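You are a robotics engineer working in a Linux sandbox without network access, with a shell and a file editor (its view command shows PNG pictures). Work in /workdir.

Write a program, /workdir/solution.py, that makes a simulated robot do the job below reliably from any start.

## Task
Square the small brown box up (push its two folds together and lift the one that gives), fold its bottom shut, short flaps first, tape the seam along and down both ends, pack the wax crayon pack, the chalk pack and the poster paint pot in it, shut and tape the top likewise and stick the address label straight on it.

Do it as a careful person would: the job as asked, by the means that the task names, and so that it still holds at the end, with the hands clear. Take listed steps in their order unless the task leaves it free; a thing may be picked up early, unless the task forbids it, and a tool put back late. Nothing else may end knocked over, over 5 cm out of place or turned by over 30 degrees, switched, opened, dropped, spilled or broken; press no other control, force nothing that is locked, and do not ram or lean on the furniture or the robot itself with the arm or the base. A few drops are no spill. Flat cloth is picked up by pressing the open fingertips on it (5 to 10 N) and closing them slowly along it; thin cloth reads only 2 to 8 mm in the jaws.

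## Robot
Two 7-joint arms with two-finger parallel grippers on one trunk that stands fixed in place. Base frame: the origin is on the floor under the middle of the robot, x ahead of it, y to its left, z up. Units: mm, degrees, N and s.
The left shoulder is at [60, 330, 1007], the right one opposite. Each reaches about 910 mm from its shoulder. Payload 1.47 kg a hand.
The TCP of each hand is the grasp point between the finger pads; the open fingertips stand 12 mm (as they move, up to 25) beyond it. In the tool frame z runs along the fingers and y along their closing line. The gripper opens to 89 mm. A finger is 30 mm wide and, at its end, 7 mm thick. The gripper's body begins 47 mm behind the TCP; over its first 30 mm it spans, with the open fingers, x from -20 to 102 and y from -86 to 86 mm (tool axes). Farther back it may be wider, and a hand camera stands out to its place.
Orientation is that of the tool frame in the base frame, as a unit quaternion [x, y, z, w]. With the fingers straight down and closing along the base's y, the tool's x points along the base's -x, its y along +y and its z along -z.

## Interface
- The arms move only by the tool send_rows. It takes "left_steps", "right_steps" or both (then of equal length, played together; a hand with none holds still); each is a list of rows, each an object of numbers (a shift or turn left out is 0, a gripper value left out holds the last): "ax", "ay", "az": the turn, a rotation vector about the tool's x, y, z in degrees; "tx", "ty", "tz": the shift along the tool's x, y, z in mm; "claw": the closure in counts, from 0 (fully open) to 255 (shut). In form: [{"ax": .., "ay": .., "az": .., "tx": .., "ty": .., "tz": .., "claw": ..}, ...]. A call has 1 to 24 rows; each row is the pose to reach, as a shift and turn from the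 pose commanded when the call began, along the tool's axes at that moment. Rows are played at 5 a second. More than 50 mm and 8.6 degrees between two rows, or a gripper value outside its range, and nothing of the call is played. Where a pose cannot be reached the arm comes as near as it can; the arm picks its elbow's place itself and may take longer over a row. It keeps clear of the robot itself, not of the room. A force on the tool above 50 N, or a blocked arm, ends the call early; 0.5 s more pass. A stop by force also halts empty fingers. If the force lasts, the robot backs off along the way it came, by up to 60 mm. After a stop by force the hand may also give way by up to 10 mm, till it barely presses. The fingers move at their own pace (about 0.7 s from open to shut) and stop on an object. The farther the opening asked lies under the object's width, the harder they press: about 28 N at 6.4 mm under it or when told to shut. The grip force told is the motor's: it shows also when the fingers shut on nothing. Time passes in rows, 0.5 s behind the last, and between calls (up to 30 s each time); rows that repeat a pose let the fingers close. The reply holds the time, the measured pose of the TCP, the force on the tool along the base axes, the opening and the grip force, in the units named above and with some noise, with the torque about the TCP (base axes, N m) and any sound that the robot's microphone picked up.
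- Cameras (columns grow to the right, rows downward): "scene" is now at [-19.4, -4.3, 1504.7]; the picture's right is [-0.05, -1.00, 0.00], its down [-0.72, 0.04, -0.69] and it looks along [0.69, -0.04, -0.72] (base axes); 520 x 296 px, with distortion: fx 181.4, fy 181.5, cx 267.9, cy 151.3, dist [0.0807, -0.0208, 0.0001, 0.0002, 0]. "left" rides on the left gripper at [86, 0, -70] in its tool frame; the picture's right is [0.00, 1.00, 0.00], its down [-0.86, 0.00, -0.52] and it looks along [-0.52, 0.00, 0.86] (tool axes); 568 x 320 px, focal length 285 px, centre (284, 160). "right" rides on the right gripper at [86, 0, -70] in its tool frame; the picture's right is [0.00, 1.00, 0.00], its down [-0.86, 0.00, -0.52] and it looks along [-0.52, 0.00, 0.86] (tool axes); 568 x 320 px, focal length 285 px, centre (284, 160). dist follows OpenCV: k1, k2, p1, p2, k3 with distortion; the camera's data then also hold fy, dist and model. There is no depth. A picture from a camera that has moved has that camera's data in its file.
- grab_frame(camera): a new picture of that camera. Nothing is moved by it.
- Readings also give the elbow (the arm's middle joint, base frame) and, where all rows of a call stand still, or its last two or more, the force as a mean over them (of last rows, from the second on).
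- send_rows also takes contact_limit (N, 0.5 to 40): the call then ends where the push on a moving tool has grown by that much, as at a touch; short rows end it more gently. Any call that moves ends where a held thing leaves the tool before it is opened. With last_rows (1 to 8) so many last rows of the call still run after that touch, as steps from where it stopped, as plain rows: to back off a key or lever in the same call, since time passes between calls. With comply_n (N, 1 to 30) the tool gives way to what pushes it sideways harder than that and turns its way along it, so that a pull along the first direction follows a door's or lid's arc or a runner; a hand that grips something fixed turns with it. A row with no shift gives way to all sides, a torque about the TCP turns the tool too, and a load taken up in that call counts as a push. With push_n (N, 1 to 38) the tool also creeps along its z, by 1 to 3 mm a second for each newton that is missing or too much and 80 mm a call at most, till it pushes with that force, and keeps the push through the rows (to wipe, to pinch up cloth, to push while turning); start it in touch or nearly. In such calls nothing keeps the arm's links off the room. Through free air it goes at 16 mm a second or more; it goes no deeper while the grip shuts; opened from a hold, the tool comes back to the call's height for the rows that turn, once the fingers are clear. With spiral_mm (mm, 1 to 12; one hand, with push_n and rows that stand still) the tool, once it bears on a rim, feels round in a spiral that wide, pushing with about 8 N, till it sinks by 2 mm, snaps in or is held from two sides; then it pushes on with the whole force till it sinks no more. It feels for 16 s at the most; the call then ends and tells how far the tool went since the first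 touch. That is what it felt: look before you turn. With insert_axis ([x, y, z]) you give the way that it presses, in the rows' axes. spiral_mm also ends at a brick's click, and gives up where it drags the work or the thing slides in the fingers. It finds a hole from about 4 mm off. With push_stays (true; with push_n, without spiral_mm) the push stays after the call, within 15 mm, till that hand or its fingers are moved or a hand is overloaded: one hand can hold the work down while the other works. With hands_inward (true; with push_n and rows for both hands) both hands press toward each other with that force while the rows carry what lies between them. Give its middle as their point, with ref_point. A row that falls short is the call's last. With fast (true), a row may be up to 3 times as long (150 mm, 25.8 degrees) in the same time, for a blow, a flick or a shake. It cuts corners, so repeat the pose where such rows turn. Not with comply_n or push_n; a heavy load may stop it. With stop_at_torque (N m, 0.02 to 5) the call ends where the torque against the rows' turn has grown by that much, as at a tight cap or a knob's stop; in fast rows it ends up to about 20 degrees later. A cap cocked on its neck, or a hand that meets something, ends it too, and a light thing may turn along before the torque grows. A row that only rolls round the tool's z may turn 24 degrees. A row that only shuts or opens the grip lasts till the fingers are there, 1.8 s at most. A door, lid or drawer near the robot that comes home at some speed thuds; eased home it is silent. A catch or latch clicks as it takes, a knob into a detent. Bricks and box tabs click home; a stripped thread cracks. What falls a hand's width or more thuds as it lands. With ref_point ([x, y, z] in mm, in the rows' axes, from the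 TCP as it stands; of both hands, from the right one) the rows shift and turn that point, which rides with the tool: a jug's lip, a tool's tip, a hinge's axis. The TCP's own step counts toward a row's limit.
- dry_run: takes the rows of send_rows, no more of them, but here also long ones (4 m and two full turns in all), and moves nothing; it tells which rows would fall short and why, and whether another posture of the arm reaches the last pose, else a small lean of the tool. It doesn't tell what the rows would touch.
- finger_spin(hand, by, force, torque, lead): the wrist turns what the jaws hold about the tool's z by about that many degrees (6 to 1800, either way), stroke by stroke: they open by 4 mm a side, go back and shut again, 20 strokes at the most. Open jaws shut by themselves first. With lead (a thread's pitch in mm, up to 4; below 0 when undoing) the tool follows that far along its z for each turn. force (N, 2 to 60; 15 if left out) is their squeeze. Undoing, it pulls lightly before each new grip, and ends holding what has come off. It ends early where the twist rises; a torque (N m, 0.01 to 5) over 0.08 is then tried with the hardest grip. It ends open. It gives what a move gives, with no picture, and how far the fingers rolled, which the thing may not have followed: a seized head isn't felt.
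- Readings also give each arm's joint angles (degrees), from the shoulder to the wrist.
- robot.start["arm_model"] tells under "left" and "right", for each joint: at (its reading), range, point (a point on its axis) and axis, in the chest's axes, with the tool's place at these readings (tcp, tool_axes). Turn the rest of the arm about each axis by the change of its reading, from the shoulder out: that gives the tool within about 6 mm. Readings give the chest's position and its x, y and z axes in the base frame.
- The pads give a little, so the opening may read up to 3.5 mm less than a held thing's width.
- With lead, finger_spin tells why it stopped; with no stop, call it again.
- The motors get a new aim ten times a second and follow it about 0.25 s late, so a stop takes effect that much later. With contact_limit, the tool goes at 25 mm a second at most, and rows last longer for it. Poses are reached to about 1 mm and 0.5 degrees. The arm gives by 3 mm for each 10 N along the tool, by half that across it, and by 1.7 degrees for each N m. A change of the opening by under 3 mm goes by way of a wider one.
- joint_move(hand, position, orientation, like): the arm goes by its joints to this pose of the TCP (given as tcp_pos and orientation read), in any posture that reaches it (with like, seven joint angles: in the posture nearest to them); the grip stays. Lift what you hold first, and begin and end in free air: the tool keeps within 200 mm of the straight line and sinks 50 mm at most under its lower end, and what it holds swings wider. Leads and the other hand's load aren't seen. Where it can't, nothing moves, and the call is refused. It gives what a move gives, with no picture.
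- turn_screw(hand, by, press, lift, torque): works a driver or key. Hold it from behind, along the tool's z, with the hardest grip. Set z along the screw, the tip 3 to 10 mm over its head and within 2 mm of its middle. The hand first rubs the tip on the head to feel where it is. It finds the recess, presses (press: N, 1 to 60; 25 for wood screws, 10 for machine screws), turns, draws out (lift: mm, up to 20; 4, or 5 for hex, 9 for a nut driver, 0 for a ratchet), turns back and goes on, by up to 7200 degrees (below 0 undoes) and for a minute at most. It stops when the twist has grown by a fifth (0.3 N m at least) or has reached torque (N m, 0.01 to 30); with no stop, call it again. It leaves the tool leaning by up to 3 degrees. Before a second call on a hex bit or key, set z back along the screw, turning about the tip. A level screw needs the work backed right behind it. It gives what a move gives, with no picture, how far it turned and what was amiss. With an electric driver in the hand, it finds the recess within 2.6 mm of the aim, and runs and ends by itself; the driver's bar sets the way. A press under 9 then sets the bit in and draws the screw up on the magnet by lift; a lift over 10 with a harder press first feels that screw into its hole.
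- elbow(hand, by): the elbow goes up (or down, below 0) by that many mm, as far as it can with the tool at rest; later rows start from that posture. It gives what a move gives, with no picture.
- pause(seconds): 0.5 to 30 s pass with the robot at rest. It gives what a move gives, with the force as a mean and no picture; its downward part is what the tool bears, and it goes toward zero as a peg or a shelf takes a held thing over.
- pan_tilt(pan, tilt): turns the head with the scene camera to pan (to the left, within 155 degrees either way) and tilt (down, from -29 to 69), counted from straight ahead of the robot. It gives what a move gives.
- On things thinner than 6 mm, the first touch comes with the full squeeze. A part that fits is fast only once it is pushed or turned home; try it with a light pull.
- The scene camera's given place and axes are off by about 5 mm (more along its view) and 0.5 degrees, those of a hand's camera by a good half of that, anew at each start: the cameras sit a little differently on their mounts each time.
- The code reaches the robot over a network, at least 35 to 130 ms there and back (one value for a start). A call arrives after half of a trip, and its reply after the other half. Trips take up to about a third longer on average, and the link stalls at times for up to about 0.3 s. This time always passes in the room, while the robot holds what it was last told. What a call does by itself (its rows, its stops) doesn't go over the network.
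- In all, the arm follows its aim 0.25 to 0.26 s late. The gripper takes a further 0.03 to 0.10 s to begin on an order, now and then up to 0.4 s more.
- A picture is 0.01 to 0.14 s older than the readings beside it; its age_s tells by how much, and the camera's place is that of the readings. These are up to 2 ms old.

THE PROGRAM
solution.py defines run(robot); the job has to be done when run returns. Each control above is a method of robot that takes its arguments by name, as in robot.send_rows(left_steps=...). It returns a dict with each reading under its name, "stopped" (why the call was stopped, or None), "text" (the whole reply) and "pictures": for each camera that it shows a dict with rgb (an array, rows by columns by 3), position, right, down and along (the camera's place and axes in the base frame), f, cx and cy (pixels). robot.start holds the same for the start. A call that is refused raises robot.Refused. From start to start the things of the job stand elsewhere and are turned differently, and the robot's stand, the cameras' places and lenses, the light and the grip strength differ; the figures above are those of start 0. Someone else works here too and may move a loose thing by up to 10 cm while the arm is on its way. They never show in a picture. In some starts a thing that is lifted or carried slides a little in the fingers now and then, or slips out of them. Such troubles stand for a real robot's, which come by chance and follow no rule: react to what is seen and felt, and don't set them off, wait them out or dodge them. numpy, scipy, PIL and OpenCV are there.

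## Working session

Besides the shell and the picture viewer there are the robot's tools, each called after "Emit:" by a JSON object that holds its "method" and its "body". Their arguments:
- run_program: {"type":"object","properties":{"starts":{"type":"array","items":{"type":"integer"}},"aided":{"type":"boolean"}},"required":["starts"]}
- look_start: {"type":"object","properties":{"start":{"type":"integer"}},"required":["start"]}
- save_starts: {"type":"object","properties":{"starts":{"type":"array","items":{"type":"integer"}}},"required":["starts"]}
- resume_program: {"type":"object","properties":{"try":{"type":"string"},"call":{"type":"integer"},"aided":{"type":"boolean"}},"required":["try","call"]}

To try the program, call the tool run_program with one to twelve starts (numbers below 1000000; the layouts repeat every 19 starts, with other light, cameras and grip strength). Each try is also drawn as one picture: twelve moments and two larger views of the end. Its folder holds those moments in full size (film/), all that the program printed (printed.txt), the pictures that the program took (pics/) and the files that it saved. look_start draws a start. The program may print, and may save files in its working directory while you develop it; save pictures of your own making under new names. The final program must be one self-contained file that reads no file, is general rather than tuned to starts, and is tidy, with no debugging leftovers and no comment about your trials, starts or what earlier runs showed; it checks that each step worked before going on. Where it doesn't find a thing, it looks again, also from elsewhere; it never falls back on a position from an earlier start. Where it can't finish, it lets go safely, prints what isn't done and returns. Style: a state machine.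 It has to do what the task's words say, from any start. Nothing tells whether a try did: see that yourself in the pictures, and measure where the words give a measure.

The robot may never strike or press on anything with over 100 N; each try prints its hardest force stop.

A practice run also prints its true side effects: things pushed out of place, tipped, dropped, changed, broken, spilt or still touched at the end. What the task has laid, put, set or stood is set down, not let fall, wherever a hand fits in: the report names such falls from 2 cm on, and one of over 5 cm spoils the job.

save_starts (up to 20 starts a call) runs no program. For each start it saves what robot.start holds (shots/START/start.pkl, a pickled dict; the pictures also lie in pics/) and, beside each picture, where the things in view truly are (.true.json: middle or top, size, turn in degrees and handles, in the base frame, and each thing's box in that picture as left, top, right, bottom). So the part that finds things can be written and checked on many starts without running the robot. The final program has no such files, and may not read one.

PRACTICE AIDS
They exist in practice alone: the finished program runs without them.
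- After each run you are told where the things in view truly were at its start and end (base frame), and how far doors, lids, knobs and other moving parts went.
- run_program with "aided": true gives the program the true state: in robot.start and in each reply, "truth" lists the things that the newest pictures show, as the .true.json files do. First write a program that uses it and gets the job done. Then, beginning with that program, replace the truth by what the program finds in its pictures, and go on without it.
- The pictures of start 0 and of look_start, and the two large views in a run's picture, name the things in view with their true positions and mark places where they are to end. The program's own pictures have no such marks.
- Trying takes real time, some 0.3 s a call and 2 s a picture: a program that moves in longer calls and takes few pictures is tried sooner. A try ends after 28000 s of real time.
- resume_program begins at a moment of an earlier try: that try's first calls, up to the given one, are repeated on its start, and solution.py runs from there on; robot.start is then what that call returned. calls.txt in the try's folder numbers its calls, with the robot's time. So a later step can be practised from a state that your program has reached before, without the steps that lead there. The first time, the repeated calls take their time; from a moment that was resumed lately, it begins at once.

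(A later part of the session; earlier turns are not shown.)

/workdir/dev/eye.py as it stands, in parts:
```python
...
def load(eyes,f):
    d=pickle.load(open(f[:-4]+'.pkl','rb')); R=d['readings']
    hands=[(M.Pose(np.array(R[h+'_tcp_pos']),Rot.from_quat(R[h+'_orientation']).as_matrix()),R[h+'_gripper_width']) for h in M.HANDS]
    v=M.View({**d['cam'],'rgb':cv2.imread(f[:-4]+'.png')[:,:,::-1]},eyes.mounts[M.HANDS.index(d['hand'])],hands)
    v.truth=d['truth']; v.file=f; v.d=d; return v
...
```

```bash
cd /workdir; cat dev/harness.py dev/build.py dev/mock.py dev/eye.py dev/lg.sh dev/mv.sh dev/py
```

```text
# ================================================================ DEV HARNESS
import pickle, sys, traceback, time
from numpy import array
np.set_printoptions(precision=1, suppress=True, linewidth=200)
LOG = open("log.txt", "w")
class Dev: calls = CALL0; looks = 0; state = ""; job = None; truth = {}
def log(*a): print(*a, file=LOG, flush=True)
def ints(v): return " ".join("%.0f" % a for a in v)
def where():
    f = sys._getframe()
    while f and not (f.f_code.co_name == Dev.state and "self" in f.f_locals): f = f.f_back
    return f.f_lineno if f else 0
def brief(T):
    o = []
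    t = T.get("small brown box")
    if t: o.append(f"box[{ints(t['centre'])}] y{t['yaw']:.0f} t{t['tilt']}")
    for n, t in sorted(T.items()):
        if "now" in t and ("flap" in n and abs(t["now"]) > (0.5 if Dev.state == "turn_over" else 2.5) and not (Dev.state in ("take_gun", "tape", "lay_gun", "check_tape", "turn_over") and abs(t["now"] - 90) < 1.5) or n.endswith("right wall")): o.append("".join(w[0] for w in n.split()[3:5]) + "=%.0f" % t["now"])
    return " ".join(o)
def things_of(r):
    t = r.get("truth") or []
    if isinstance(t, dict): t = t.get("things", t)
    return {a["name"]: a for a in t}
_call = Arms.call
def call(self, control, **kw):
    try: r = _call(self, control, **kw)
    except Trouble as e: log("REFUSED", e); raise
    Dev.calls += 1
    if control == "grab_frame": return r
    hs = [h for h in HANDS if h + "_steps" in kw or kw.get("hand") == h]
    extra = [l[:200] for l in r["text"].split("\n") if "heard" in l or "out of reach" in l]
    if r["stopped"]: extra.append("TOUCH" if "as much as" in r["stopped"] else "STOP " + r["stopped"][:120])
    log(Dev.calls, "L%d" % where(), "t%.0f" % r["clock"], *[f"|{h[0]} {ints(self.pose(h).p)} F {ints(self.force(h))} w{self.opening(h):.0f} J {ints(r[h + '_joint angles'])}" for h in hs],
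        *[f"|({h[0]} F {ints(self.force(h))})" for h in HANDS if h not in hs and norm(self.force(h)) > 2.5], "|", brief(things_of(r)), *extra)
    if Dev.state == "tape" and Dev.job.gun_grasp: log("      roller s%.1f h%.1f" % Dev.job.roller_place(), "F %.1f %.1f" % (self.force("right") @ Dev.job.box.along, self.force("right")[2]))
    if PEEK[0] == Dev.state and Dev.calls >= int(PEEK[2]):
        for h in PEEK[1].split(","):
            cv2.imwrite("p%03d_%s.png" % (Dev.calls, h), _call(self, "grab_frame", camera=h)["pictures"][h]["rgb"][:, :, ::-1]); Dev.calls += 1
    return r
Arms.call = call
def keep(arms, hand):
    r = arms.call("grab_frame", camera=hand); p = r["pictures"][hand]; T = things_of(r)
    name = "v%03d_%s_%s" % (Dev.calls, Dev.state, hand[0])
    cv2.imwrite(name + ".png", p["rgb"][:, :, ::-1])
    job = Dev.job
    pickle.dump(dict(cam={k: v for k, v in p.items() if k != "rgb"}, hand=hand, truth=T, line=where(), memory=memory(job),
                     readings={k: v for k, v in arms.readings.items() if k.startswith(HANDS)}), open(name + ".pkl", "wb"))
    log(Dev.calls, "LOOK", name, brief(T))
    return p, T
def memory(job):
    with np.printoptions(precision=4, floatmode="maxprec", threshold=10**6):
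        return repr(dict(job={k: v for k, v in job.__dict__.items() if k not in ("arms", "eyes")},
                         eyes={k: v for k, v in job.eyes.__dict__.items() if k in getattr(job.eyes, "KEEP", ())}, carrying=job.arms.carrying))
class TruthEyes:
    KEEP = ("mat_front",)
    mat_front = 510.0
    def picture(self, arms, hand):
        p, T = keep(arms, hand); return T
    def merged(self, pics):
        T = {}
        for p in pics: T.update(p)
        return T
    def mat_middle(self, pics):
        return at_height(self.tube(pics, None).middle, 732)
    def base(self, T):
        return T
    def tube(self, pics, prior):
        T = self.merged(pics); t = T.get("small brown box")
        if t is None: return prior
        th = [T[n]["now"] for n in ("small brown box right wall", "small brown box left wall") if n in T]
        return Tube(at_height(np.array(t["centre"]) - 112 * heading(t["yaw"]), 732), t["yaw"] + 90, th[0] if th else 180 - T['small brown box back wall']['now'] if 'small brown box back wall' in T else prior.opened if prior else 2.0)
    def gun(self, pics, prior):
        t = self.merged(pics).get("red tape gun")
        if t is None: return prior
        return Gun(at_height(np.array(t["centre"]) + turn(Z, t["yaw"]) @ [143.5, -50, 0], 759), t["yaw"])
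    def thing(self, pics, prior):
        t = self.merged(pics).get(prior.name)
        if t is None: return prior
        return Thing(prior.name, at_height(t["centre"], 805 if prior.name == LABEL else 730), wrap(t["yaw"] + 90, 180), SIZES[prior.name])
    def survey(self, pics):
        return self.tube(pics, None), self.gun(pics, None), {n: self.thing(pics, Thing(n, None, 0, 0)) for n in SIZES}
    def box(self, pics, prior):
        T = self.merged(pics)
        if "small brown box" not in T: log("   NO BOX IN TRUTH"); return prior
        t = T["small brown box"]; a = t["yaw"] + 90; pre = "small brown box "
        th = [T[pre + n]["now"] for n in ("right wall", "left wall") if pre + n in T] + [180 - T[pre + n]["now"] for n in ("back wall",) if pre + n in T]
        s = 1 if prior.bottom_up else -1
        shear = s * (th[0] - 90) if th else prior.shear
        names = dict(near="left", far="right", left="back" if s > 0 else "front", right="front" if s > 0 else "back")
        flaps = {k: T.get(pre + v + (" bottom flap" if s > 0 else " top flap"), {"now": prior.flaps[k]})["now"] for k, v in names.items()}
        box = Box(at_height(np.array(t["centre"]) + s * HALF_WIDTH * heading(a + shear), 732), a, prior.bottom_up, shear, flaps)
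        log("   box", ints(box.foot), a, shear, flaps, "tilt", t["tilt"])
        need(abs(t["tilt"] - 90) < 6 and t["centre"][2] > 700, "the box does not stand")
        return box
class Halt(Exception): pass
def wrap_state(name):
    method = getattr(Job, name)
    def wrapped(self):
        if name == STOP[0]:
            STOP[1] -= 1
            if STOP[1] <= 0: raise Halt()
        Dev.state = name; log("=====", name, Dev.calls)
        open("mem_%03d_%s.txt" % (Dev.calls, name), "w").write(memory(self))
        try: return method(self)
        except Trouble as e:
            log("!!!!! TROUBLE", Dev.calls, [f.lineno for f in traceback.extract_tb(sys.exc_info()[2]) if f.name == name], e); print("@%d" % Dev.calls, end=" ")
            if name not in RECOVERY:
                for h in HANDS: keep(self.arms, h)
            raise
    setattr(Job, name, wrapped)
for name in STATES: wrap_state(name)
def run(robot):
    job = Dev.job = Job(Arms(robot), TruthEyes() if TRUTH else Eyes())
    if MEMORY:
        m = eval(MEMORY[1]); job.__dict__.update(m["job"]); job.eyes.__dict__.update(m["eyes"]); job.arms.carrying = m["carrying"]; job.state = MEMORY[0]
    try: job.run(); print("END", job.state, Dev.calls)
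    except Halt: print("HALT", job.state, Dev.calls)
    except Exception as e:
        tb = traceback.extract_tb(sys.exc_info()[2]); log(traceback.format_exc())
        print("CRASH", Dev.state, "call", Dev.calls, [f.lineno for f in tb if f.name == Dev.state], repr(e)[:200])
        for h in HANDS: keep(job.arms, h)
"""build.py [--truth] [--stop state[:n]] [--resume mem_file] [--final]"""
import sys,glob,re,os
a=sys.argv[1:]; opt=lambda k,d=None: a[a.index(k)+1] if k in a else d
src=''.join(open(f).read() for f in sorted(glob.glob('/workdir/src/[a-d]_*.py')))
if '--final' not in a:
    st=opt('--stop','none').split(':'); mem=None; call=0
    if opt('--resume'):
        m=re.match(r'mem_(\d+)_(\w+)\.txt',os.path.basename(opt('--resume'))); call=int(m.group(1)); mem=(opt('--state',m.group(2)),open(opt('--resume')).read())
    job=src[src.index('\nclass Job'):]; states=sorted({n for n in re.findall(r'"(\w+)"',src[src.index('HOME = {'):]) if f'    def {n}(self):' in job})
    src+=f"\nSTATES={states}; TRUTH={'--truth' in a}; STOP={[st[0],int(st[1]) if len(st)>1 else 1]}; CALL0={call}; PEEK={opt('--peek','').split(':')}; MEMORY={mem!r}\n"+open('/workdir/dev/harness.py').read()+(open(opt('--extra')).read() if opt('--extra') else '')
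open('/workdir/solution.py','w').write(src); compile(src,'solution.py','exec'); print('built',src.count('\n'),'lines')
import sys,glob,pickle,numpy as np
sys.path.insert(0,'/workdir/dev')
from scipy.spatial.transform import Rotation as Rot
from scipy.spatial import cKDTree
from kin import Kin, load as kload
import tab
src=''.join(open(f).read() for f in sorted(glob.glob('/workdir/src/[a-d]_*.py')))
import types; M=types.ModuleType('sol'); sys.modules['sol']=M; exec(compile(src,'sol','exec'),M.__dict__)
M.need=lambda c,m:None
np.set_printoptions(precision=0,suppress=True,linewidth=190)
K=kload(0)
def jac(k,q):
    pp,RR,P,A=k.fk(q,True); return pp,RR,np.vstack([np.cross(A,pp-P).T,200*A.T]),P
def step(k,q,pose):
    for it in range(12):
        pp,RR,J,P=jac(k,q); e=np.r_[pose.p-pp,200*Rot.from_matrix(pose.R@RR.T).as_rotvec()]
        n=np.linalg.norm(e)
        if n<.7: break
        free=np.ones(7,bool)
        for _ in range(3):
            Jf=J*free; dq=np.degrees(Jf.T@np.linalg.solve(Jf@Jf.T+25*np.eye(6),e*min(1,18/n))); bad=(q+dq<k.rng[:,0]+1)|(q+dq>k.rng[:,1]-1)
            if not (bad&free).any(): break
            free&=~bad
        q=np.clip(q+dq,k.rng[:,0]+1,k.rng[:,1]-1)
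    return q,n,np.linalg.svd(J*(np.minimum(q-k.rng[:,0],k.rng[:,1]-q)>2),compute_uv=False)[-1],P
def margin(k,q):
    m=np.minimum(q-k.rng[:,0],k.rng[:,1]-q); return m.min(),int(m.argmin())+1
def track(h,q,poses):
    k=K[h]; out=[]
    for p in poses:
        q0=q; q,e,sv,P=step(k,q,p); out.append((q,e,sv,margin(k,q)[0],P[3],P[4]))
    return out
def solutions(h,pose,n=150,seed=0):
    k=K[h]; rng=np.random.default_rng(seed); S=[]
    for _ in range(n):
        q,e=k.ik(pose.p,pose.R,rng.uniform(k.rng[:,0]+15,k.rng[:,1]-15),40)
        if e<.5 and all(np.abs(q-s).max()>12 for s in S): S.append(q)
    return S
def nearest(h,pose,like):
    k=K[h]; like=np.array(like,float); q,e=k.ik(pose.p,pose.R,like,60); C=[q] if e<.5 else []
    if not C or np.linalg.norm(q-like)>50: C+=sorted(solutions(h,pose,30),key=lambda q:np.linalg.norm(q-like))[:2]
    out=[]
    for q in C:
        for _ in range(40):
            J=jac(k,q)[2]; n=np.linalg.svd(J)[2][-1]; d=np.clip(n@(like-q),-6,6)
            q2=step(k,q+d*n*.7,pose)[0]
            if abs(d)<.5 or margin(k,q2)[0]<2: break
            q=q2
        out.append(q)
    return min(out,key=lambda q:np.linalg.norm(q-like))
class S: state=''; job=None; notes={}; rows=[]; count={}
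def line():
    f=sys._getframe()
    while f and f.f_code.co_name!=S.state: f=f.f_back
    return f.f_lineno if f else 0
def note(kind,val,bad,extra=''):
    if bad:
        k=(S.state+str(S.count[S.state]),kind)
        if k not in S.notes or bad>S.notes[k][0]: S.notes[k]=(bad,round(val),'L%d'%line(),extra)
class Mock:
    class Refused(Exception): pass
    def __init__(s,i,check=True):
        s.start=pickle.load(open(f'/workdir/shots/{i}/start.pkl','rb')); s.docheck=check
        s.q={h:np.array(s.start[h+'_joint angles']) for h in M.HANDS}; s.w=dict(left=89.,right=89.)
        s.P={h:M.Pose(np.array(s.start[h+'_tcp_pos']),Rot.from_quat(s.start[h+'_orientation']).as_matrix()) for h in M.HANDS}; s.t=0; s.n=0
    def reply(s,stopped=None):
        r=dict(stopped=stopped,text='',clock=s.t); s.n+=1
        for h in M.HANDS: r.update({h+'_tcp_pos':s.P[h].p,h+'_orientation':Rot.from_matrix(s.P[h].R).as_quat(),h+'_gripper_width':s.w[h],h+'_contact_force':np.zeros(3),h+'_joint angles':s.q[h],h+'_elbow':K[h].fk(s.q[h],True)[2][3]})
        if S.state=='square_up': r['right_contact_force']=np.array([0,-16.,0])
        if S.state=='tape': r['text']='heard: rip, snap' if S.job.arms.pose('right').R[2,2]>S.snap else ''
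        return r
    def check(s,hs,swing=False):
        for h in hs:
            s.q[h],e,sv,P=step(K[h],s.q[h],s.P[h]); m,j=margin(K[h],s.q[h]); q=s.q[h]
            S.rows.append((S.state+str(S.count[S.state]),line(),h,s.P[h],q,swing))
            note(h[0]+' ik',e,max(0,e-2),q); note(h[0]+' j%d'%j,m,max(0,7-m),q); note(h[0]+' sv',sv,max(0,SV-sv)*(abs(q[4])+abs(q[0])>8),q)
        if not s.docheck: return
        pts={h:M.hand_points(round(s.w[h]))@s.P[h].R.T+s.P[h].p for h in M.HANDS}
        d=cKDTree(pts['left']).query(pts['right'])[0].min(); note('hands',d,max(0,22-d))
        for h in hs:
            sp=M.span(h,s.P[h]); note(h[0]+' span',sp,max(0,sp-632,150-sp))
            if S.job.gun and S.state!='survey':
                for t in S.job.obstacles():
                    if t.name=='box' or (t.name in('gun','tape roll') and 'gun' in S.state) or (S.state in('fetch','pass_on','pack') and t.name==M.GOODS[min(2,len(S.job.packed))]) or (t.name==M.LABEL and 'label' in S.state): continue
                    d=t.distance(pts[h]); note(h[0]+' '+t.name,d,max(0,10-d))
            on=pts[h][pts[h][:,0]>490]
            if len(on) and S.state not in('square_up','straighten'): z=on[:,2].min()-730; note(h[0]+' table',z,max(0,-z))
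    def send_rows(s,left_steps=None,right_steps=None,**kw):
        st={h:v for h,v in zip(M.HANDS,(left_steps,right_steps)) if v}; P0=dict(s.P); n=len(next(iter(st.values()))); assert n<=24
        for i in range(n):
            for h,rows in st.items():
                r=rows[i]; new=M.Pose(P0[h].p+P0[h].R@[r['tx'],r['ty'],r['tz']],P0[h].R@Rot.from_rotvec([r['ax'],r['ay'],r['az']],degrees=True).as_matrix())
                assert M.norm(new.p-s.P[h].p)<50 and M.norm(new.turn_to(s.P[h]))<8.6,(S.state,line())
                s.t+=max(.2,M.norm(new.p-s.P[h].p)/25*('contact_limit' in kw))/len(st); s.P[h]=new
                if 'claw' in r: s.w[h]=89*(1-r['claw']/255)
            if S.state in('square_up','straighten') and kw.get('contact_limit')==3 and len(st)==1:
                h=next(iter(st)); low=(M.hand_points(0)@s.P[h].R.T+s.P[h].p)[:,2].min()
                if low<731.5: s.P[h]=s.P[h].shifted((732-low)*M.Z); s.check(st); return s.reply('as much as')
            s.check(st)
            if S.state=='tape' and 'right' in st and kw.get('contact_limit')==2 and S.job.roller_place()[0]>-126: return s.reply('as much as')
            if S.state=='tape' and 'right' in st and kw.get('contact_limit')==2.5 and S.job.roller_place()[1]<13: return s.reply('as much as')
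        s.t+=.6; r=s.reply()
        if 'push_n' in kw: r[next(iter(st))+'_contact_force']=np.array([0,0,kw['push_n']*1.])
        return r
    def joint_move(s,hand,position,orientation,like):
        s.P[hand]=M.Pose(np.array(position),Rot.from_quat(orientation).as_matrix()); s.q[hand]=nearest(hand,s.P[hand],like); s.t+=4; s.check([hand],True); return s.reply()
    def elbow(s,hand,by):
        k=K[hand]; q=s.q[hand]; z=lambda q:k.fk(q,True)[2][3][2]; goal=z(q)+by
        for _ in range(200):
            if abs(z(q)-goal)<2: break
            v=np.linalg.svd(jac(k,q)[2])[2][-1]; q=step(k,q+v*2*np.sign((z(q+v)-z(q))*(goal-z(q))),s.P[hand])[0]
        s.q[hand]=q; s.t+=3; return s.reply()
    def pause(s,seconds): return s.reply()
SV=22; S.snap=2
class E:
    mat_front=510.
    def __init__(s,i,yaw=-5):
        s.T=tab.truth(i); s.yaw=yaw
        if i==16: s.T={**tab.truth(10),**s.T}
    def picture(s,arms,hand): s.n=getattr(s,'n',0)+1
    def mat_middle(s,p): return s.survey(0)[0].middle
    def survey(s,p):
        T=s.T; t=T['small brown box']; g=T['red tape gun']
        return (M.Tube(M.at_height(np.array(t['centre'])-112*M.heading(t['yaw']),732),t['yaw']+90),M.Gun(M.at_height(np.array(g['centre'])+M.turn(M.Z,g['yaw'])@[143.5,-50,0],759),g['yaw']),
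          {n:M.Thing(n,M.at_height(T[n]['centre'],805 if n==M.LABEL else 730),M.wrap(T[n]['yaw']+90,180),M.SIZES[n]) for n in M.SIZES})
    tube=gun=thing=lambda s,p,prior:prior
    def box(s,p,prior):
        if S.state=='fold_short_flaps' and prior.flaps['far']>90 and prior.bottom_up: return M.replace(prior,angle=prior.angle+s.yaw)
        return prior
def play(i,check=True,yaw=-5):
    r=Mock(i,check); S.notes={}; S.rows=[]; S.count={}; job=S.job=M.Job(M.Arms(r),E(i,yaw)); state='survey'; seq=[]
    while state and len(seq)<60:
        S.state=state; seq.append(state); S.count[state]=S.count.get(state,0)+1
        try: state=getattr(job,state)()
        except Exception as e:
            import traceback; print(traceback.format_exc()[-600:]); break
    return r,job,seq
if __name__=='__main__':
    for i in [int(a) for a in sys.argv[1:] if a.isdigit()]:
        r,job,seq=play(i,'-k' not in sys.argv,(-1,-4,-8)[i%3])
        print('==',i,'t',round(r.t),'calls',r.n,'pics',job.eyes.n,'relays',seq.count('pass_on'),'guns',seq.count('take_gun'),'y',job.work_place[1])
        for k,v in S.notes.items(): print('  ',*k,*v[1:])
import sys,glob,pickle,types,time,numpy as np,cv2
from scipy.spatial.transform import Rotation as Rot
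src=''.join(open(f).read() for f in sorted(glob.glob('/workdir/src/[a-d]_*.py')))
M=types.ModuleType('sol'); sys.modules['sol']=M; exec(compile(src,'sol','exec'),M.__dict__)
np.set_printoptions(precision=1,suppress=True,linewidth=190)
X,Y,Z=M.X,M.Y,M.Z
def load(eyes,f):
    d=pickle.load(open(f[:-4]+'.pkl','rb')); R=d['readings']
    hands=[(M.Pose(np.array(R[h+'_tcp_pos']),Rot.from_quat(R[h+'_orientation']).as_matrix()),R[h+'_gripper_width']) for h in M.HANDS]
    v=M.View({**d['cam'],'rgb':cv2.imread(f[:-4]+'.png')[:,:,::-1]},eyes.mounts[M.HANDS.index(d['hand'])],hands)
    v.truth=d['truth']; v.file=f; v.d=d; return v
def views(eyes,run,pat): return [load(eyes,f) for f in sorted(glob.glob(f'/workdir/runs/{run}/v*_{pat}.png'))]
def merged(vs):
    T={}
    for v in vs: T.update(v.truth)
    return T
def mem(v): return eval(v.d['memory'],{**M.__dict__,'array':np.array})
def t_tube(T):
    t=T['small brown box']; th=[T[n]['now'] for n in ('small brown box right wall','small brown box left wall') if n in T]+[180-T[n]['now'] for n in('small brown box back wall',) if n in T]
    return M.Tube(M.at_height(np.array(t['centre'])-112*M.heading(t['yaw']),732),t['yaw']+90,th[0] if th else 2)
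def t_gun(T):
    t=T['red tape gun']; return M.Gun(M.at_height(np.array(t['centre'])+M.turn(Z,t['yaw'])@[143.5,-50,0],759),t['yaw'])
def t_thing(T,n):
    t=T[n]; return M.Thing(n,M.at_height(t['centre'],t['foot_top_z'][0]+(n==M.LABEL)),M.wrap(t['yaw']+90,180),M.SIZES[n])
def t_box(T,prior):
    t=T['small brown box']; a=t['yaw']+90; pre='small brown box '
    th=[T[pre+n]['now'] for n in('right wall','left wall') if pre+n in T]+[180-T[pre+n]['now'] for n in('back wall',) if pre+n in T]
    s=1 if prior.bottom_up else -1; shear=s*(th[0]-90) if th else prior.shear
    names=dict(far='right',near='left',left='back' if s>0 else 'front',right='front' if s>0 else 'back')
    flaps={k:T.get(pre+v+(' bottom flap' if s>0 else ' top flap'),{'now':prior.flaps[k]})['now'] for k,v in names.items()}
    return M.Box(M.at_height(np.array(t['centre'])+s*M.HALF_WIDTH*M.heading(a+shear),732),a,prior.bottom_up,shear,flaps)
def draw(v,things,sc=2,crop=None):
    im=cv2.imread(v.file[:-4]+'.png'); im=np.clip(im*(110/im.mean()),0,255).astype(np.uint8); im[np.isnan(v.rgb[...,0])]//=2
    im=cv2.resize(im,None,fx=sc,fy=sc,interpolation=cv2.INTER_CUBIC); allp=[]
    for t in things:
        sh=t.shape(); o,seen,px,cl=v.edges(sh,2); P=v.project(o.points(sh)); allp.append(P)
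        for p,s,c in zip(P,seen,cl): cv2.circle(im,tuple(np.int32((p+.5)*sc*4)),5,(0,255,0) if c>.35 else (0,0,255) if s else (255,255,0),-1,cv2.LINE_AA,2)
    if crop:
        c=(np.median(np.vstack(allp),axis=0)*sc).astype(int) if crop is True else np.int32(np.array(crop)*sc); x=np.clip(c[0]-284,0,im.shape[1]-568); y=np.clip(c[1]-200,0,im.shape[0]-400); im=im[y:y+400,x:x+568].copy()
    cv2.putText(im,v.file.split('runs/')[-1][:-4],(4,14),0,.45,(0,255,255)); return im
def sheet(ims,cols):
    ims=list(ims)
    while len(ims)%cols: ims.append(ims[0]*0)
    cv2.imwrite('/workdir/m.png',np.vstack([np.hstack(ims[i:i+cols]) for i in range(0,len(ims),cols)]))
class Dims:
    def __init__(s,L,spread): s.L=L; s.L0=list(L); s.SPREAD=spread
    def varied(s,*d): s.L[:]=[a+b for a,b in zip(s.L0,d)]; return s
    def shape(s): return []
RUNS=[r.split('/')[-1] for r in sorted(glob.glob('/workdir/runs/04*_start*')) if len(glob.glob(r+'/v*_survey_?.png'))>=6]
import os
def calibrated(run):
    e=M.Eyes(); f=f'/workdir/runs/{run}/mounts.npy'
    if os.path.exists(f): e.mounts[:]=np.load(f); return e
    vs=views(e,run,'survey_?'); e.find(vs[:2],M.Thing(M.MAT,np.array([680,-300,730.]),0,M.SIZES[M.MAT]),(60,170),(0,)); mat=e.last[1]
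    e.find(vs[:2],M.Tube(mat.top+187*Y,0),(70,70),range(-40,41,5)); e.fit(vs,[mat,e.last[1]],True); np.save(f,e.mounts); return e
#!/bin/bash
# lg.sh run from to [J]: compact log
if [ -z "$4" ]; then F='s/ J( -?[0-9]+){7}//g'; else F='s/zzzz//'; fi
awk -v a=$2 -v b=$3 '($1+0>=a && $1+0<=b) || (/^=====/ && $3+0>=a && $3+0<=b)' /workdir/runs/$1/log.txt | sed -E "$F" | sed -E 's/ -0 / 0 /g' | sed -E "s/ L[0-9]+ t/ t/; s/box\[/[/; s/ t90//; s/ \| / /" | cut -c1-${W:-230}
#!/bin/bash
# mv.sh run cols scale n1 n2 ... : montage of a run's kept pictures by call number
r=$1; c=$2; s=$3; shift 3; fs=()
for n in "$@"; do fs+=($(ls /workdir/runs/$r/[vp]$(printf %03d $n)_*.png | head -1)); done
rm -f /workdir/m.png; /workdir/dev/py /workdir/dev/mont.py /workdir/m.png $c $s "${fs[@]}"
#!/bin/bash
cd /workdir; PYTHONPATH=/workdir/dev:$PYTHONPATH OMP_NUM_THREADS=1 OPENBLAS_NUM_THREADS=1 exec python "$@"
```

```bash
cd /workdir; ls runs/046_start5 | grep -E "png" | tr '\n' ' '; ls runs | tail -30 | tr '\n' ' '; cat dev/e25.py; cat dev/e21.py
```

```text
film.png v004_survey_r.png v005_survey_l.png v007_survey_r.png v010_survey_r.png v014_survey_l.png v017_survey_l.png v021_straighten_r.png v022_straighten_l.png v031_square_up_r.png v032_square_up_l.png v049_square_up_r.png v071_fold_short_flaps_l.png v072_fold_short_flaps_r.png v081_fold_short_flaps_l.png v099_fold_long_flaps_r.png v103_take_gun_r.png v105_take_gun_r.png v117_take_gun_r.png v119_take_gun_r.png v159_check_tape_l.png v160_check_tape_r.png v187_turn_over_r.png v197_spread_flaps_r.png v203_fetch_r.png v219_pack_r.png v222_fetch_l.png v236_fetch_r.png v251_pack_r.png v254_fetch_l.png v262_fetch_l.png v265_fetch_l.png v279_fetch_r.png v295_pack_r.png v301_fold_short_flaps_l.png v302_fold_short_flaps_r.png v311_fold_short_flaps_l.png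 v329_fold_long_flaps_r.png v333_take_gun_r.png v335_take_gun_r.png v376_check_tape_l.png v377_check_tape_r.png v381_take_label_l.png v392_stick_label_r.png v394_stick_label_r.png v415_stick_label_r.png 034_start16 035_start16 036_start16 037_start0 037_start1 037_start2 037_start4 037_start7 037_start9 038_start0 038_start1 038_start4 038_start7 038_start9 039_start0 040_start0 041_start0 041_start9 042_start0 042_start9 043_start0 043_start1 043_start9 044_start0 044_start5 045_start0 045_start4 045_start5 046_start4 046_start5 def lab(b):
    return [(t['centre'],t['yaw'],t['tilt']) for n,t in things(b.last).items() if 'address' in n]
def run(robot):
    b=Bot(robot); C,L,N=boxframe(b); C[2]=911; print(C,L); n=38
    def show(tag):
        b.snap('right','r_'+tag); l=lab(b); rep(b,tag)
        if l: d=np.array(l[0][0])-C; print('   s%.0f n%.0f z%.0f'%(d@L,d@N,d[2]),l[0][1:],snd(b))
    RH=frame(-Z,x=L); RH=frame(-Z,x=rot(Z,-90)@L)
    RH=frame(-Z,x=-N)
    b.go(right=(b.cmd['right'][0]+60*Z,b.cmd['right'][1])); b.go(right=(C+n*N-20*L+70*Z,RH),claw={'right':claw_of(70)}); print(J(b,'right'))
    b.go(right=(C+n*N-20*L+24*Z,RH),step=15); push(b,'right',12,-Z,push_stays=True,rows=6); show('press')
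    p,R=b.cmd['left']; b.go(left=(p+4*Z,R),claw={'left':claw_of(10)}); show('open')
    for d in (10,20,35,60):
        b.go(left=(p+4*Z+d*L,R),step=5); show('d%d'%d)
    b.go(left=(p+60*Z+120*L,R),step=20)
    up(b,'right',25); b.go(right=(C+n*N+35*L+45*Z,RH)); show('before'); b.go(right=(C+n*N+35*L+24*Z,RH),step=10); push(b,'right',12,-Z,rows=6); up(b,'right',40)
    b.go(right=cam_pose(C-200*N+130*Z,C+n*N+30*Z,-L),claw={'right':0}); show('end')
    b.go(right=cam_pose(C-60*N+230*Z,C,-L)); show('top'); print([t for n,t in things(b.last).items() if 'address' in n])
def run(robot):
    b=Bot(robot); C,L,N=boxframe(b); a=np.degrees(np.arctan2(N[1],N[0])); C[2]=911
    G=lambda s,z,th:gp(C+s*L+z*Z,a,th)
    def show(tag):
        p,R=b.meas('right'); c=p-GU*R[:,0]+33*R[:,1]; f=b.force('right')
        print(tag,'t%.1f'%b.last['clock'],'s%.1f n%.1f z%.1f'%((c-C)@L,(c-C)@N,(c-C)[2]),'F %.1f %.1f %.1f'%(f@L,f@N,f[2]),'w',b.last['right_gripper_width'],bs(b.last)[:18],snd(b))
        return (c-C)@L
    s=show('start'); z=-53
    for th in(55,48,44,40,36,32,28):
        t=np.radians(th); bl=-11.3*np.sin(t)+26.1*np.cos(t)
        b.go(right=G(s+max(0,bl-12)-.5,z,th),step=8,turn=3); show('tilt%d'%th)
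        if 'snap' in b.last['text']: break
    if 'snap' not in b.last['text']:
        for dz in(10,20,30):
            b.go(right=G(s+bl-12,z-dz,40),step=5); show('down')
        for d in range(15,150,15):
            b.go(right=G(s+bl-12+d,z-30,40),step=8); show('away')
            if 'snap' in b.last['text']: break
    b.go(right=G(170,40,30),step=15); show('away')
    b.go(right=G(0,80,10),step=25); show('away')
    p,R=b.cmd['left']; b.go(left=(p+90*Z+50*N+100*L,R),step=15)
    b.go(left=cam_pose(C+320*L+60*N+140*Z,C+100*L-30*Z,rot(Z,-15)@-N),claw={'left':0}); b.snap('left','l1')
```

View /workdir/start0/pics/000_scene.png

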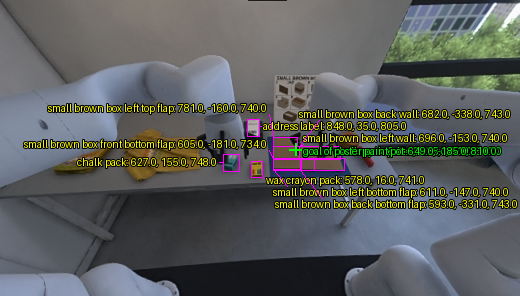

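```bash
cd /workdir; dev/mv.sh 046_start5 4 0.72 4 5 7 10 14 17 21 22 49 71 72 81 99 103 105 159 160 187 197 203; cat dev/mont.py
```

```text
import sys,cv2,numpy as np
# usage: mont.py out cols scale files... (suffix :r rotates by 180)
out,cols,sc=sys.argv[1],int(sys.argv[2]),float(sys.argv[3]); ims=[]
for f in sys.argv[4:]:
    r=f.endswith(':r'); f=f[:-2] if r else f
    im=cv2.imread(f)
    if im is None: print('missing',f); continue
    if r: im=im[::-1,::-1].copy()
    im=cv2.resize(im,(int(568*sc),int(320*sc)),interpolation=cv2.INTER_CUBIC if sc>1 else cv2.INTER_AREA)
    cv2.putText(im,f.split('/')[-1][:-4],(4,14),0,.5,(0,255,255),1); ims.append(im)
while len(ims)%cols: ims.append(ims[0]*0)
cv2.imwrite(out,np.vstack([np.hstack(ims[i:i+cols]) for i in range(0,len(ims),cols)]))
```

View /workdir/m.png

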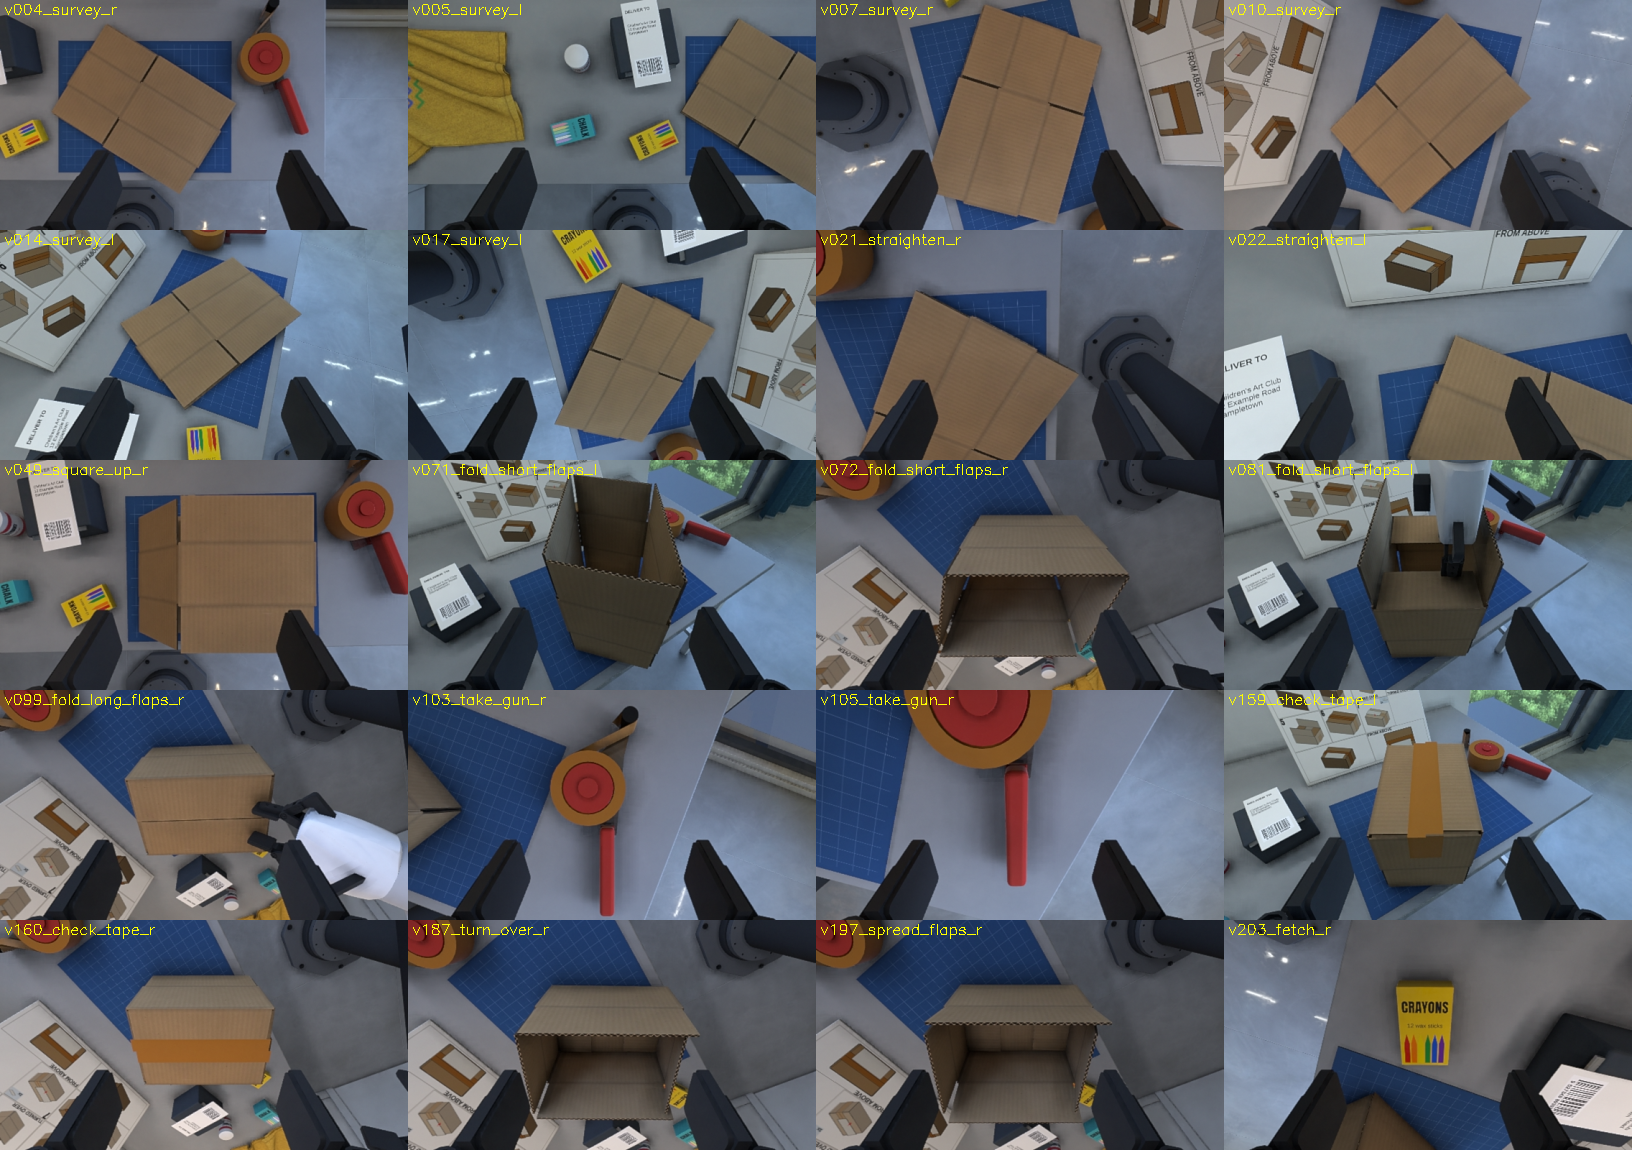

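```bash
cd /workdir; cat > dev/f1.py <<'E'
from eye import *
for f in ('v071_fold_short_flaps_l','v187_turn_over_r'):
    d=pickle.load(open(f'/workdir/runs/046_start5/{f}.pkl','rb')); T=d['truth']
    print(f)
    for n,t in T.items():
        if 'box' in n: print('  ',n[16:],{k:v for k,v in t.items() if k not in('name','box','bbox')})
E
dev/py dev/f1.py | cut -c1-330; cat dev/e24.py | head -30; ls -t dev/*.py | head -8; ls /tmp/*.py 2>/dev/null
```

```text
v071_fold_short_flaps_l
    {'centre': [565.0, -277.0, 858.0], 'size': [220.0, 101.0, 4.0], 'yaw': -33.0, 'tilt': 90, 'foot_top_z': [808.0, 909.0]}
   inside {'top': [606.0, -213.0, 903.0], 'size': [208.0, 138.0], 'yaw': -33.0}
   left bottom flap {'centre': [528.0, -164.0, 943.0], 'handles': [[546.0, -149.0, 973.0]], 'moves': 'turns', 'axis': [0.75, 0.67, 0.0], 'pivot': [528.0, -164.0, 905.0], 'now': -0.0, 'shut_open': [90.0, 0.0]}
   front bottom flap {'centre': [565.0, -277.0, 947.0], 'handles': [[535.0, -258.0, 977.0]], 'moves': 'turns', 'axis': [-0.84, 0.54, 0.0], 'pivot': [565.0, -277.0, 909.0], 'now': 0.1, 'shut_open': [90.0, 0.0]}
   left wall {'centre': [528.0, -164.0, 858.0], 'moves': 'turns', 'axis': [0.0, 0.0, 1.0], 'pivot': [585.0, -116.0, 858.0], 'now': 74.8, 'shut_open': [90.0, 0.0]}
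   right bottom flap {'centre': [715.0, -287.0, 943.0], 'handles': [[697.0, -303.0, 973.0]], 'moves': 'turns', 'axis': [-0.75, -0.67, 0.0], 'pivot': [715.0, -287.0, 905.0], 'now': 0.0, 'shut_open': [90.0, 0.0]}
   back bottom flap {'centre': [678.0, -174.0, 947.0], 'handles': [[708.0, -194.0, 977.0]], 'moves': 'turns', 'axis': [0.84, -0.54, 0.0], 'pivot': [678.0, -174.0, 909.0], 'now': -0.1, 'shut_open': [90.0, 0.0]}
   left top flap {'centre': [528.0, -164.0, 774.0], 'handles': [[528.0, -164.0, 744.0]], 'moves': 'turns', 'axis': [-0.75, -0.67, 0.0], 'pivot': [528.0, -164.0, 812.0], 'now': -0.0, 'shut_open': [90.0, 0.0]}
   back wall {'centre': [678.0, -174.0, 858.0], 'moves': 'turns', 'axis': [0.0, 0.0, 1.0], 'pivot': [769.0, -236.0, 858.0], 'now': 105.2, 'shut_open': [90.0, 0.0]}
   right wall {'centre': [715.0, -287.0, 858.0], 'moves': 'turns', 'axis': [0.0, 0.0, 1.0], 'pivot': [658.0, -336.0, 858.0], 'now': 74.8, 'shut_open': [90.0, 0.0]}
   front top flap {'centre': [565.0, -277.0, 770.0], 'handles': [[565.0, -277.0, 740.0]], 'moves': 'turns', 'axis': [0.84, -0.54, 0.0], 'pivot': [565.0, -277.0, 808.0], 'now': 0.2, 'shut_open': [90.0, 0.0]}
   back top flap {'centre': [678.0, -174.0, 770.0], 'handles': [[678.0, -175.0, 740.0]], 'moves': 'turns', 'axis': [-0.84, 0.54, 0.0], 'pivot': [678.0, -174.0, 808.0], 'now': 0.2, 'shut_open': [90.0, 0.0]}
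v187_turn_over_r
    {'centre': [674.0, -168.0, 784.0], 'size': [220.0, 101.0, 4.0], 'yaw': -33.0, 'tilt': 90, 'foot_top_z': [734.0, 835.0]}
   inside {'top': [632.0, -232.0, 740.0], 'size': [208.0, 138.0], 'yaw': -33.0}
   back top flap {'centre': [586.0, -293.0, 873.0], 'handles': [[586.0, -293.0, 903.0]], 'moves': 'turns', 'axis': [-0.84, 0.55, 0.0], 'pivot': [585.0, -294.0, 835.0], 'now': 0.7, 'shut_open': [90.0, 0.0]}
   left top flap {'centre': [543.0, -174.0, 868.0], 'handles': [[549.0, -178.0, 897.0]], 'moves': 'turns', 'axis': [0.58, 0.82, 0.0], 'pivot': [536.0, -170.0, 831.0], 'now': 13.0, 'shut_open': [90.0, 0.0]}
   right top flap {'centre': [723.0, -292.0, 869.0], 'handles': [[723.0, -292.0, 899.0]], 'moves': 'turns', 'axis': [-0.58, -0.82, 0.0], 'pivot': [723.0, -292.0, 831.0], 'now': -0.0, 'shut_open': [90.0, 0.0]}
   front top flap {'centre': [674.0, -168.0, 873.0], 'handles': [[675.0, -167.0, 903.0]], 'moves': 'turns', 'axis': [0.84, -0.55, 0.0], 'pivot': [674.0, -168.0, 835.0], 'now': -0.8, 'shut_open': [90.0, 0.0]}
   back wall {'centre': [585.0, -294.0, 784.0], 'moves': 'turns', 'axis': [0.0, 0.0, -1.0], 'pivot': [678.0, -353.0, 784.0], 'now': 88.1, 'shut_open': [90.0, 0.0]}
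   left wall {'centre': [536.0, -170.0, 784.0], 'moves': 'turns', 'axis': [0.0, 0.0, -1.0], 'pivot': [495.0, -232.0, 784.0], 'now': 91.9, 'shut_open': [90.0, 0.0]}
   right wall {'centre': [723.0, -293.0, 784.0], 'moves': 'turns', 'axis': [0.0, 0.0, -1.0], 'pivot': [765.0, -230.0, 784.0], 'now': 91.9, 'shut_open': [90.0, 0.0]}
   back bottom flap {'centre': [606.0, -262.0, 734.0], 'handles': [[653.0, -257.0, 734.0]], 'moves': 'turns', 'axis': [0.84, -0.55, 0.0], 'pivot': [585.0, -294.0, 734.0], 'now': 90.0, 'shut_open': [90.0, 0.0]}
   left bottom flap {'centre': [568.0, -192.0, 738.0], 'handles': [[578.0, -228.0, 737.0]], 'moves': 'turns', 'axis': [-0.58, -0.82, 0.0], 'pivot': [536.0, -170.0, 738.0], 'now': 89.8, 'shut_open': [90.0, 0.0]}
   right bottom flap {'centre': [692.0, -270.0, 738.0], 'handles': [[682.0, -234.0, 737.0]], 'moves': 'turns', 'axis': [0.58, 0.82, 0.0], 'pivot': [723.0, -292.0, 738.0], 'now': 89.8, 'shut_open': [90.0, 0.0]}
def lab(b):
    return [(t['centre'],t['yaw'],t['tilt']) for n,t in things(b.last).items() if 'address' in n]
def P(p,a,dip):
    z=az(a)*np.cos(np.radians(dip))-Z*np.sin(np.radians(dip))
    return np.array(p,float),frame(z,x=az(a+90))
def run(robot):
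    b=Bot(robot); C,L,N=boxframe(b); C[2]=911; print(C,L); a=np.degrees(np.arctan2(-L[1],-L[0]))
    up(b,'right',100); b.go(right=(np.array([500,-450,1050.]),OUT)); b.go(left=(np.array([480,0,1000.]),b.cmd['left'][1])); jmove(b,'left',[520,200,1030.],OUT,[0,0,0,90,0,90,0]); print(J(b,'left'),b.meas('left')[0])
    if b.meas('left')[0][1]<190: return
    r=jmove(b,'left',*P([640,150,950],0,0),[45,47,-8,111,-137,70,-100]); print(J(b,'left'),r['stopped'])
    b.go(left=P([660,40,860],0,0),claw={'left':claw_of(20)})
    b.go(left=P([690,40,822],0,15)); b.go(left=P([713,40,809],0,15),step=15); rep(b,'in','l'); print(J(b,'left'))
    b.grip(left=255); rep(b,'pinch','l')
    if b.meas('left')[0][2]>815: return
    b.go(left=P([705,40,860],0,15),step=10); b.go(left=P([660,20,1040],0,0),step=15)
    n=39
    Q=lambda s,h,dip:P(C+n*N+s*L+h*Z,a,dip)
    b.go(right=cam_pose(C-200*N+130*Z,C+n*N+30*Z,-L),claw={'right':0})
    b.go(left=Q(60,135,0),step=20); b.snap('right','r0'); 
    def show(tag):
        b.snap('right','r_'+tag); l=lab(b); rep(b,tag,'l')
        if l: d=np.array(l[0][0])-C; print('   s%.0f n%.0f z%.0f'%(d@L,d@N,d[2]),l[0][1:],snd(b))
    show('a')
    for s,h,dip in((60,100,0),(68,70,5),(78,45,12),(86,25,20),(88,20,25)):
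        b.go(left=Q(s,h,dip),step=6); show('h%d'%h)
dev/f1.py
dev/eye.py
dev/build.py
dev/mock.py
dev/harness.py
dev/scan.py
dev/cache.py
dev/kin.py
/tmp/a.py
/tmp/b.py
/tmp/e.py
/tmp/p.py
/tmp/q.py
/tmp/s.py
```

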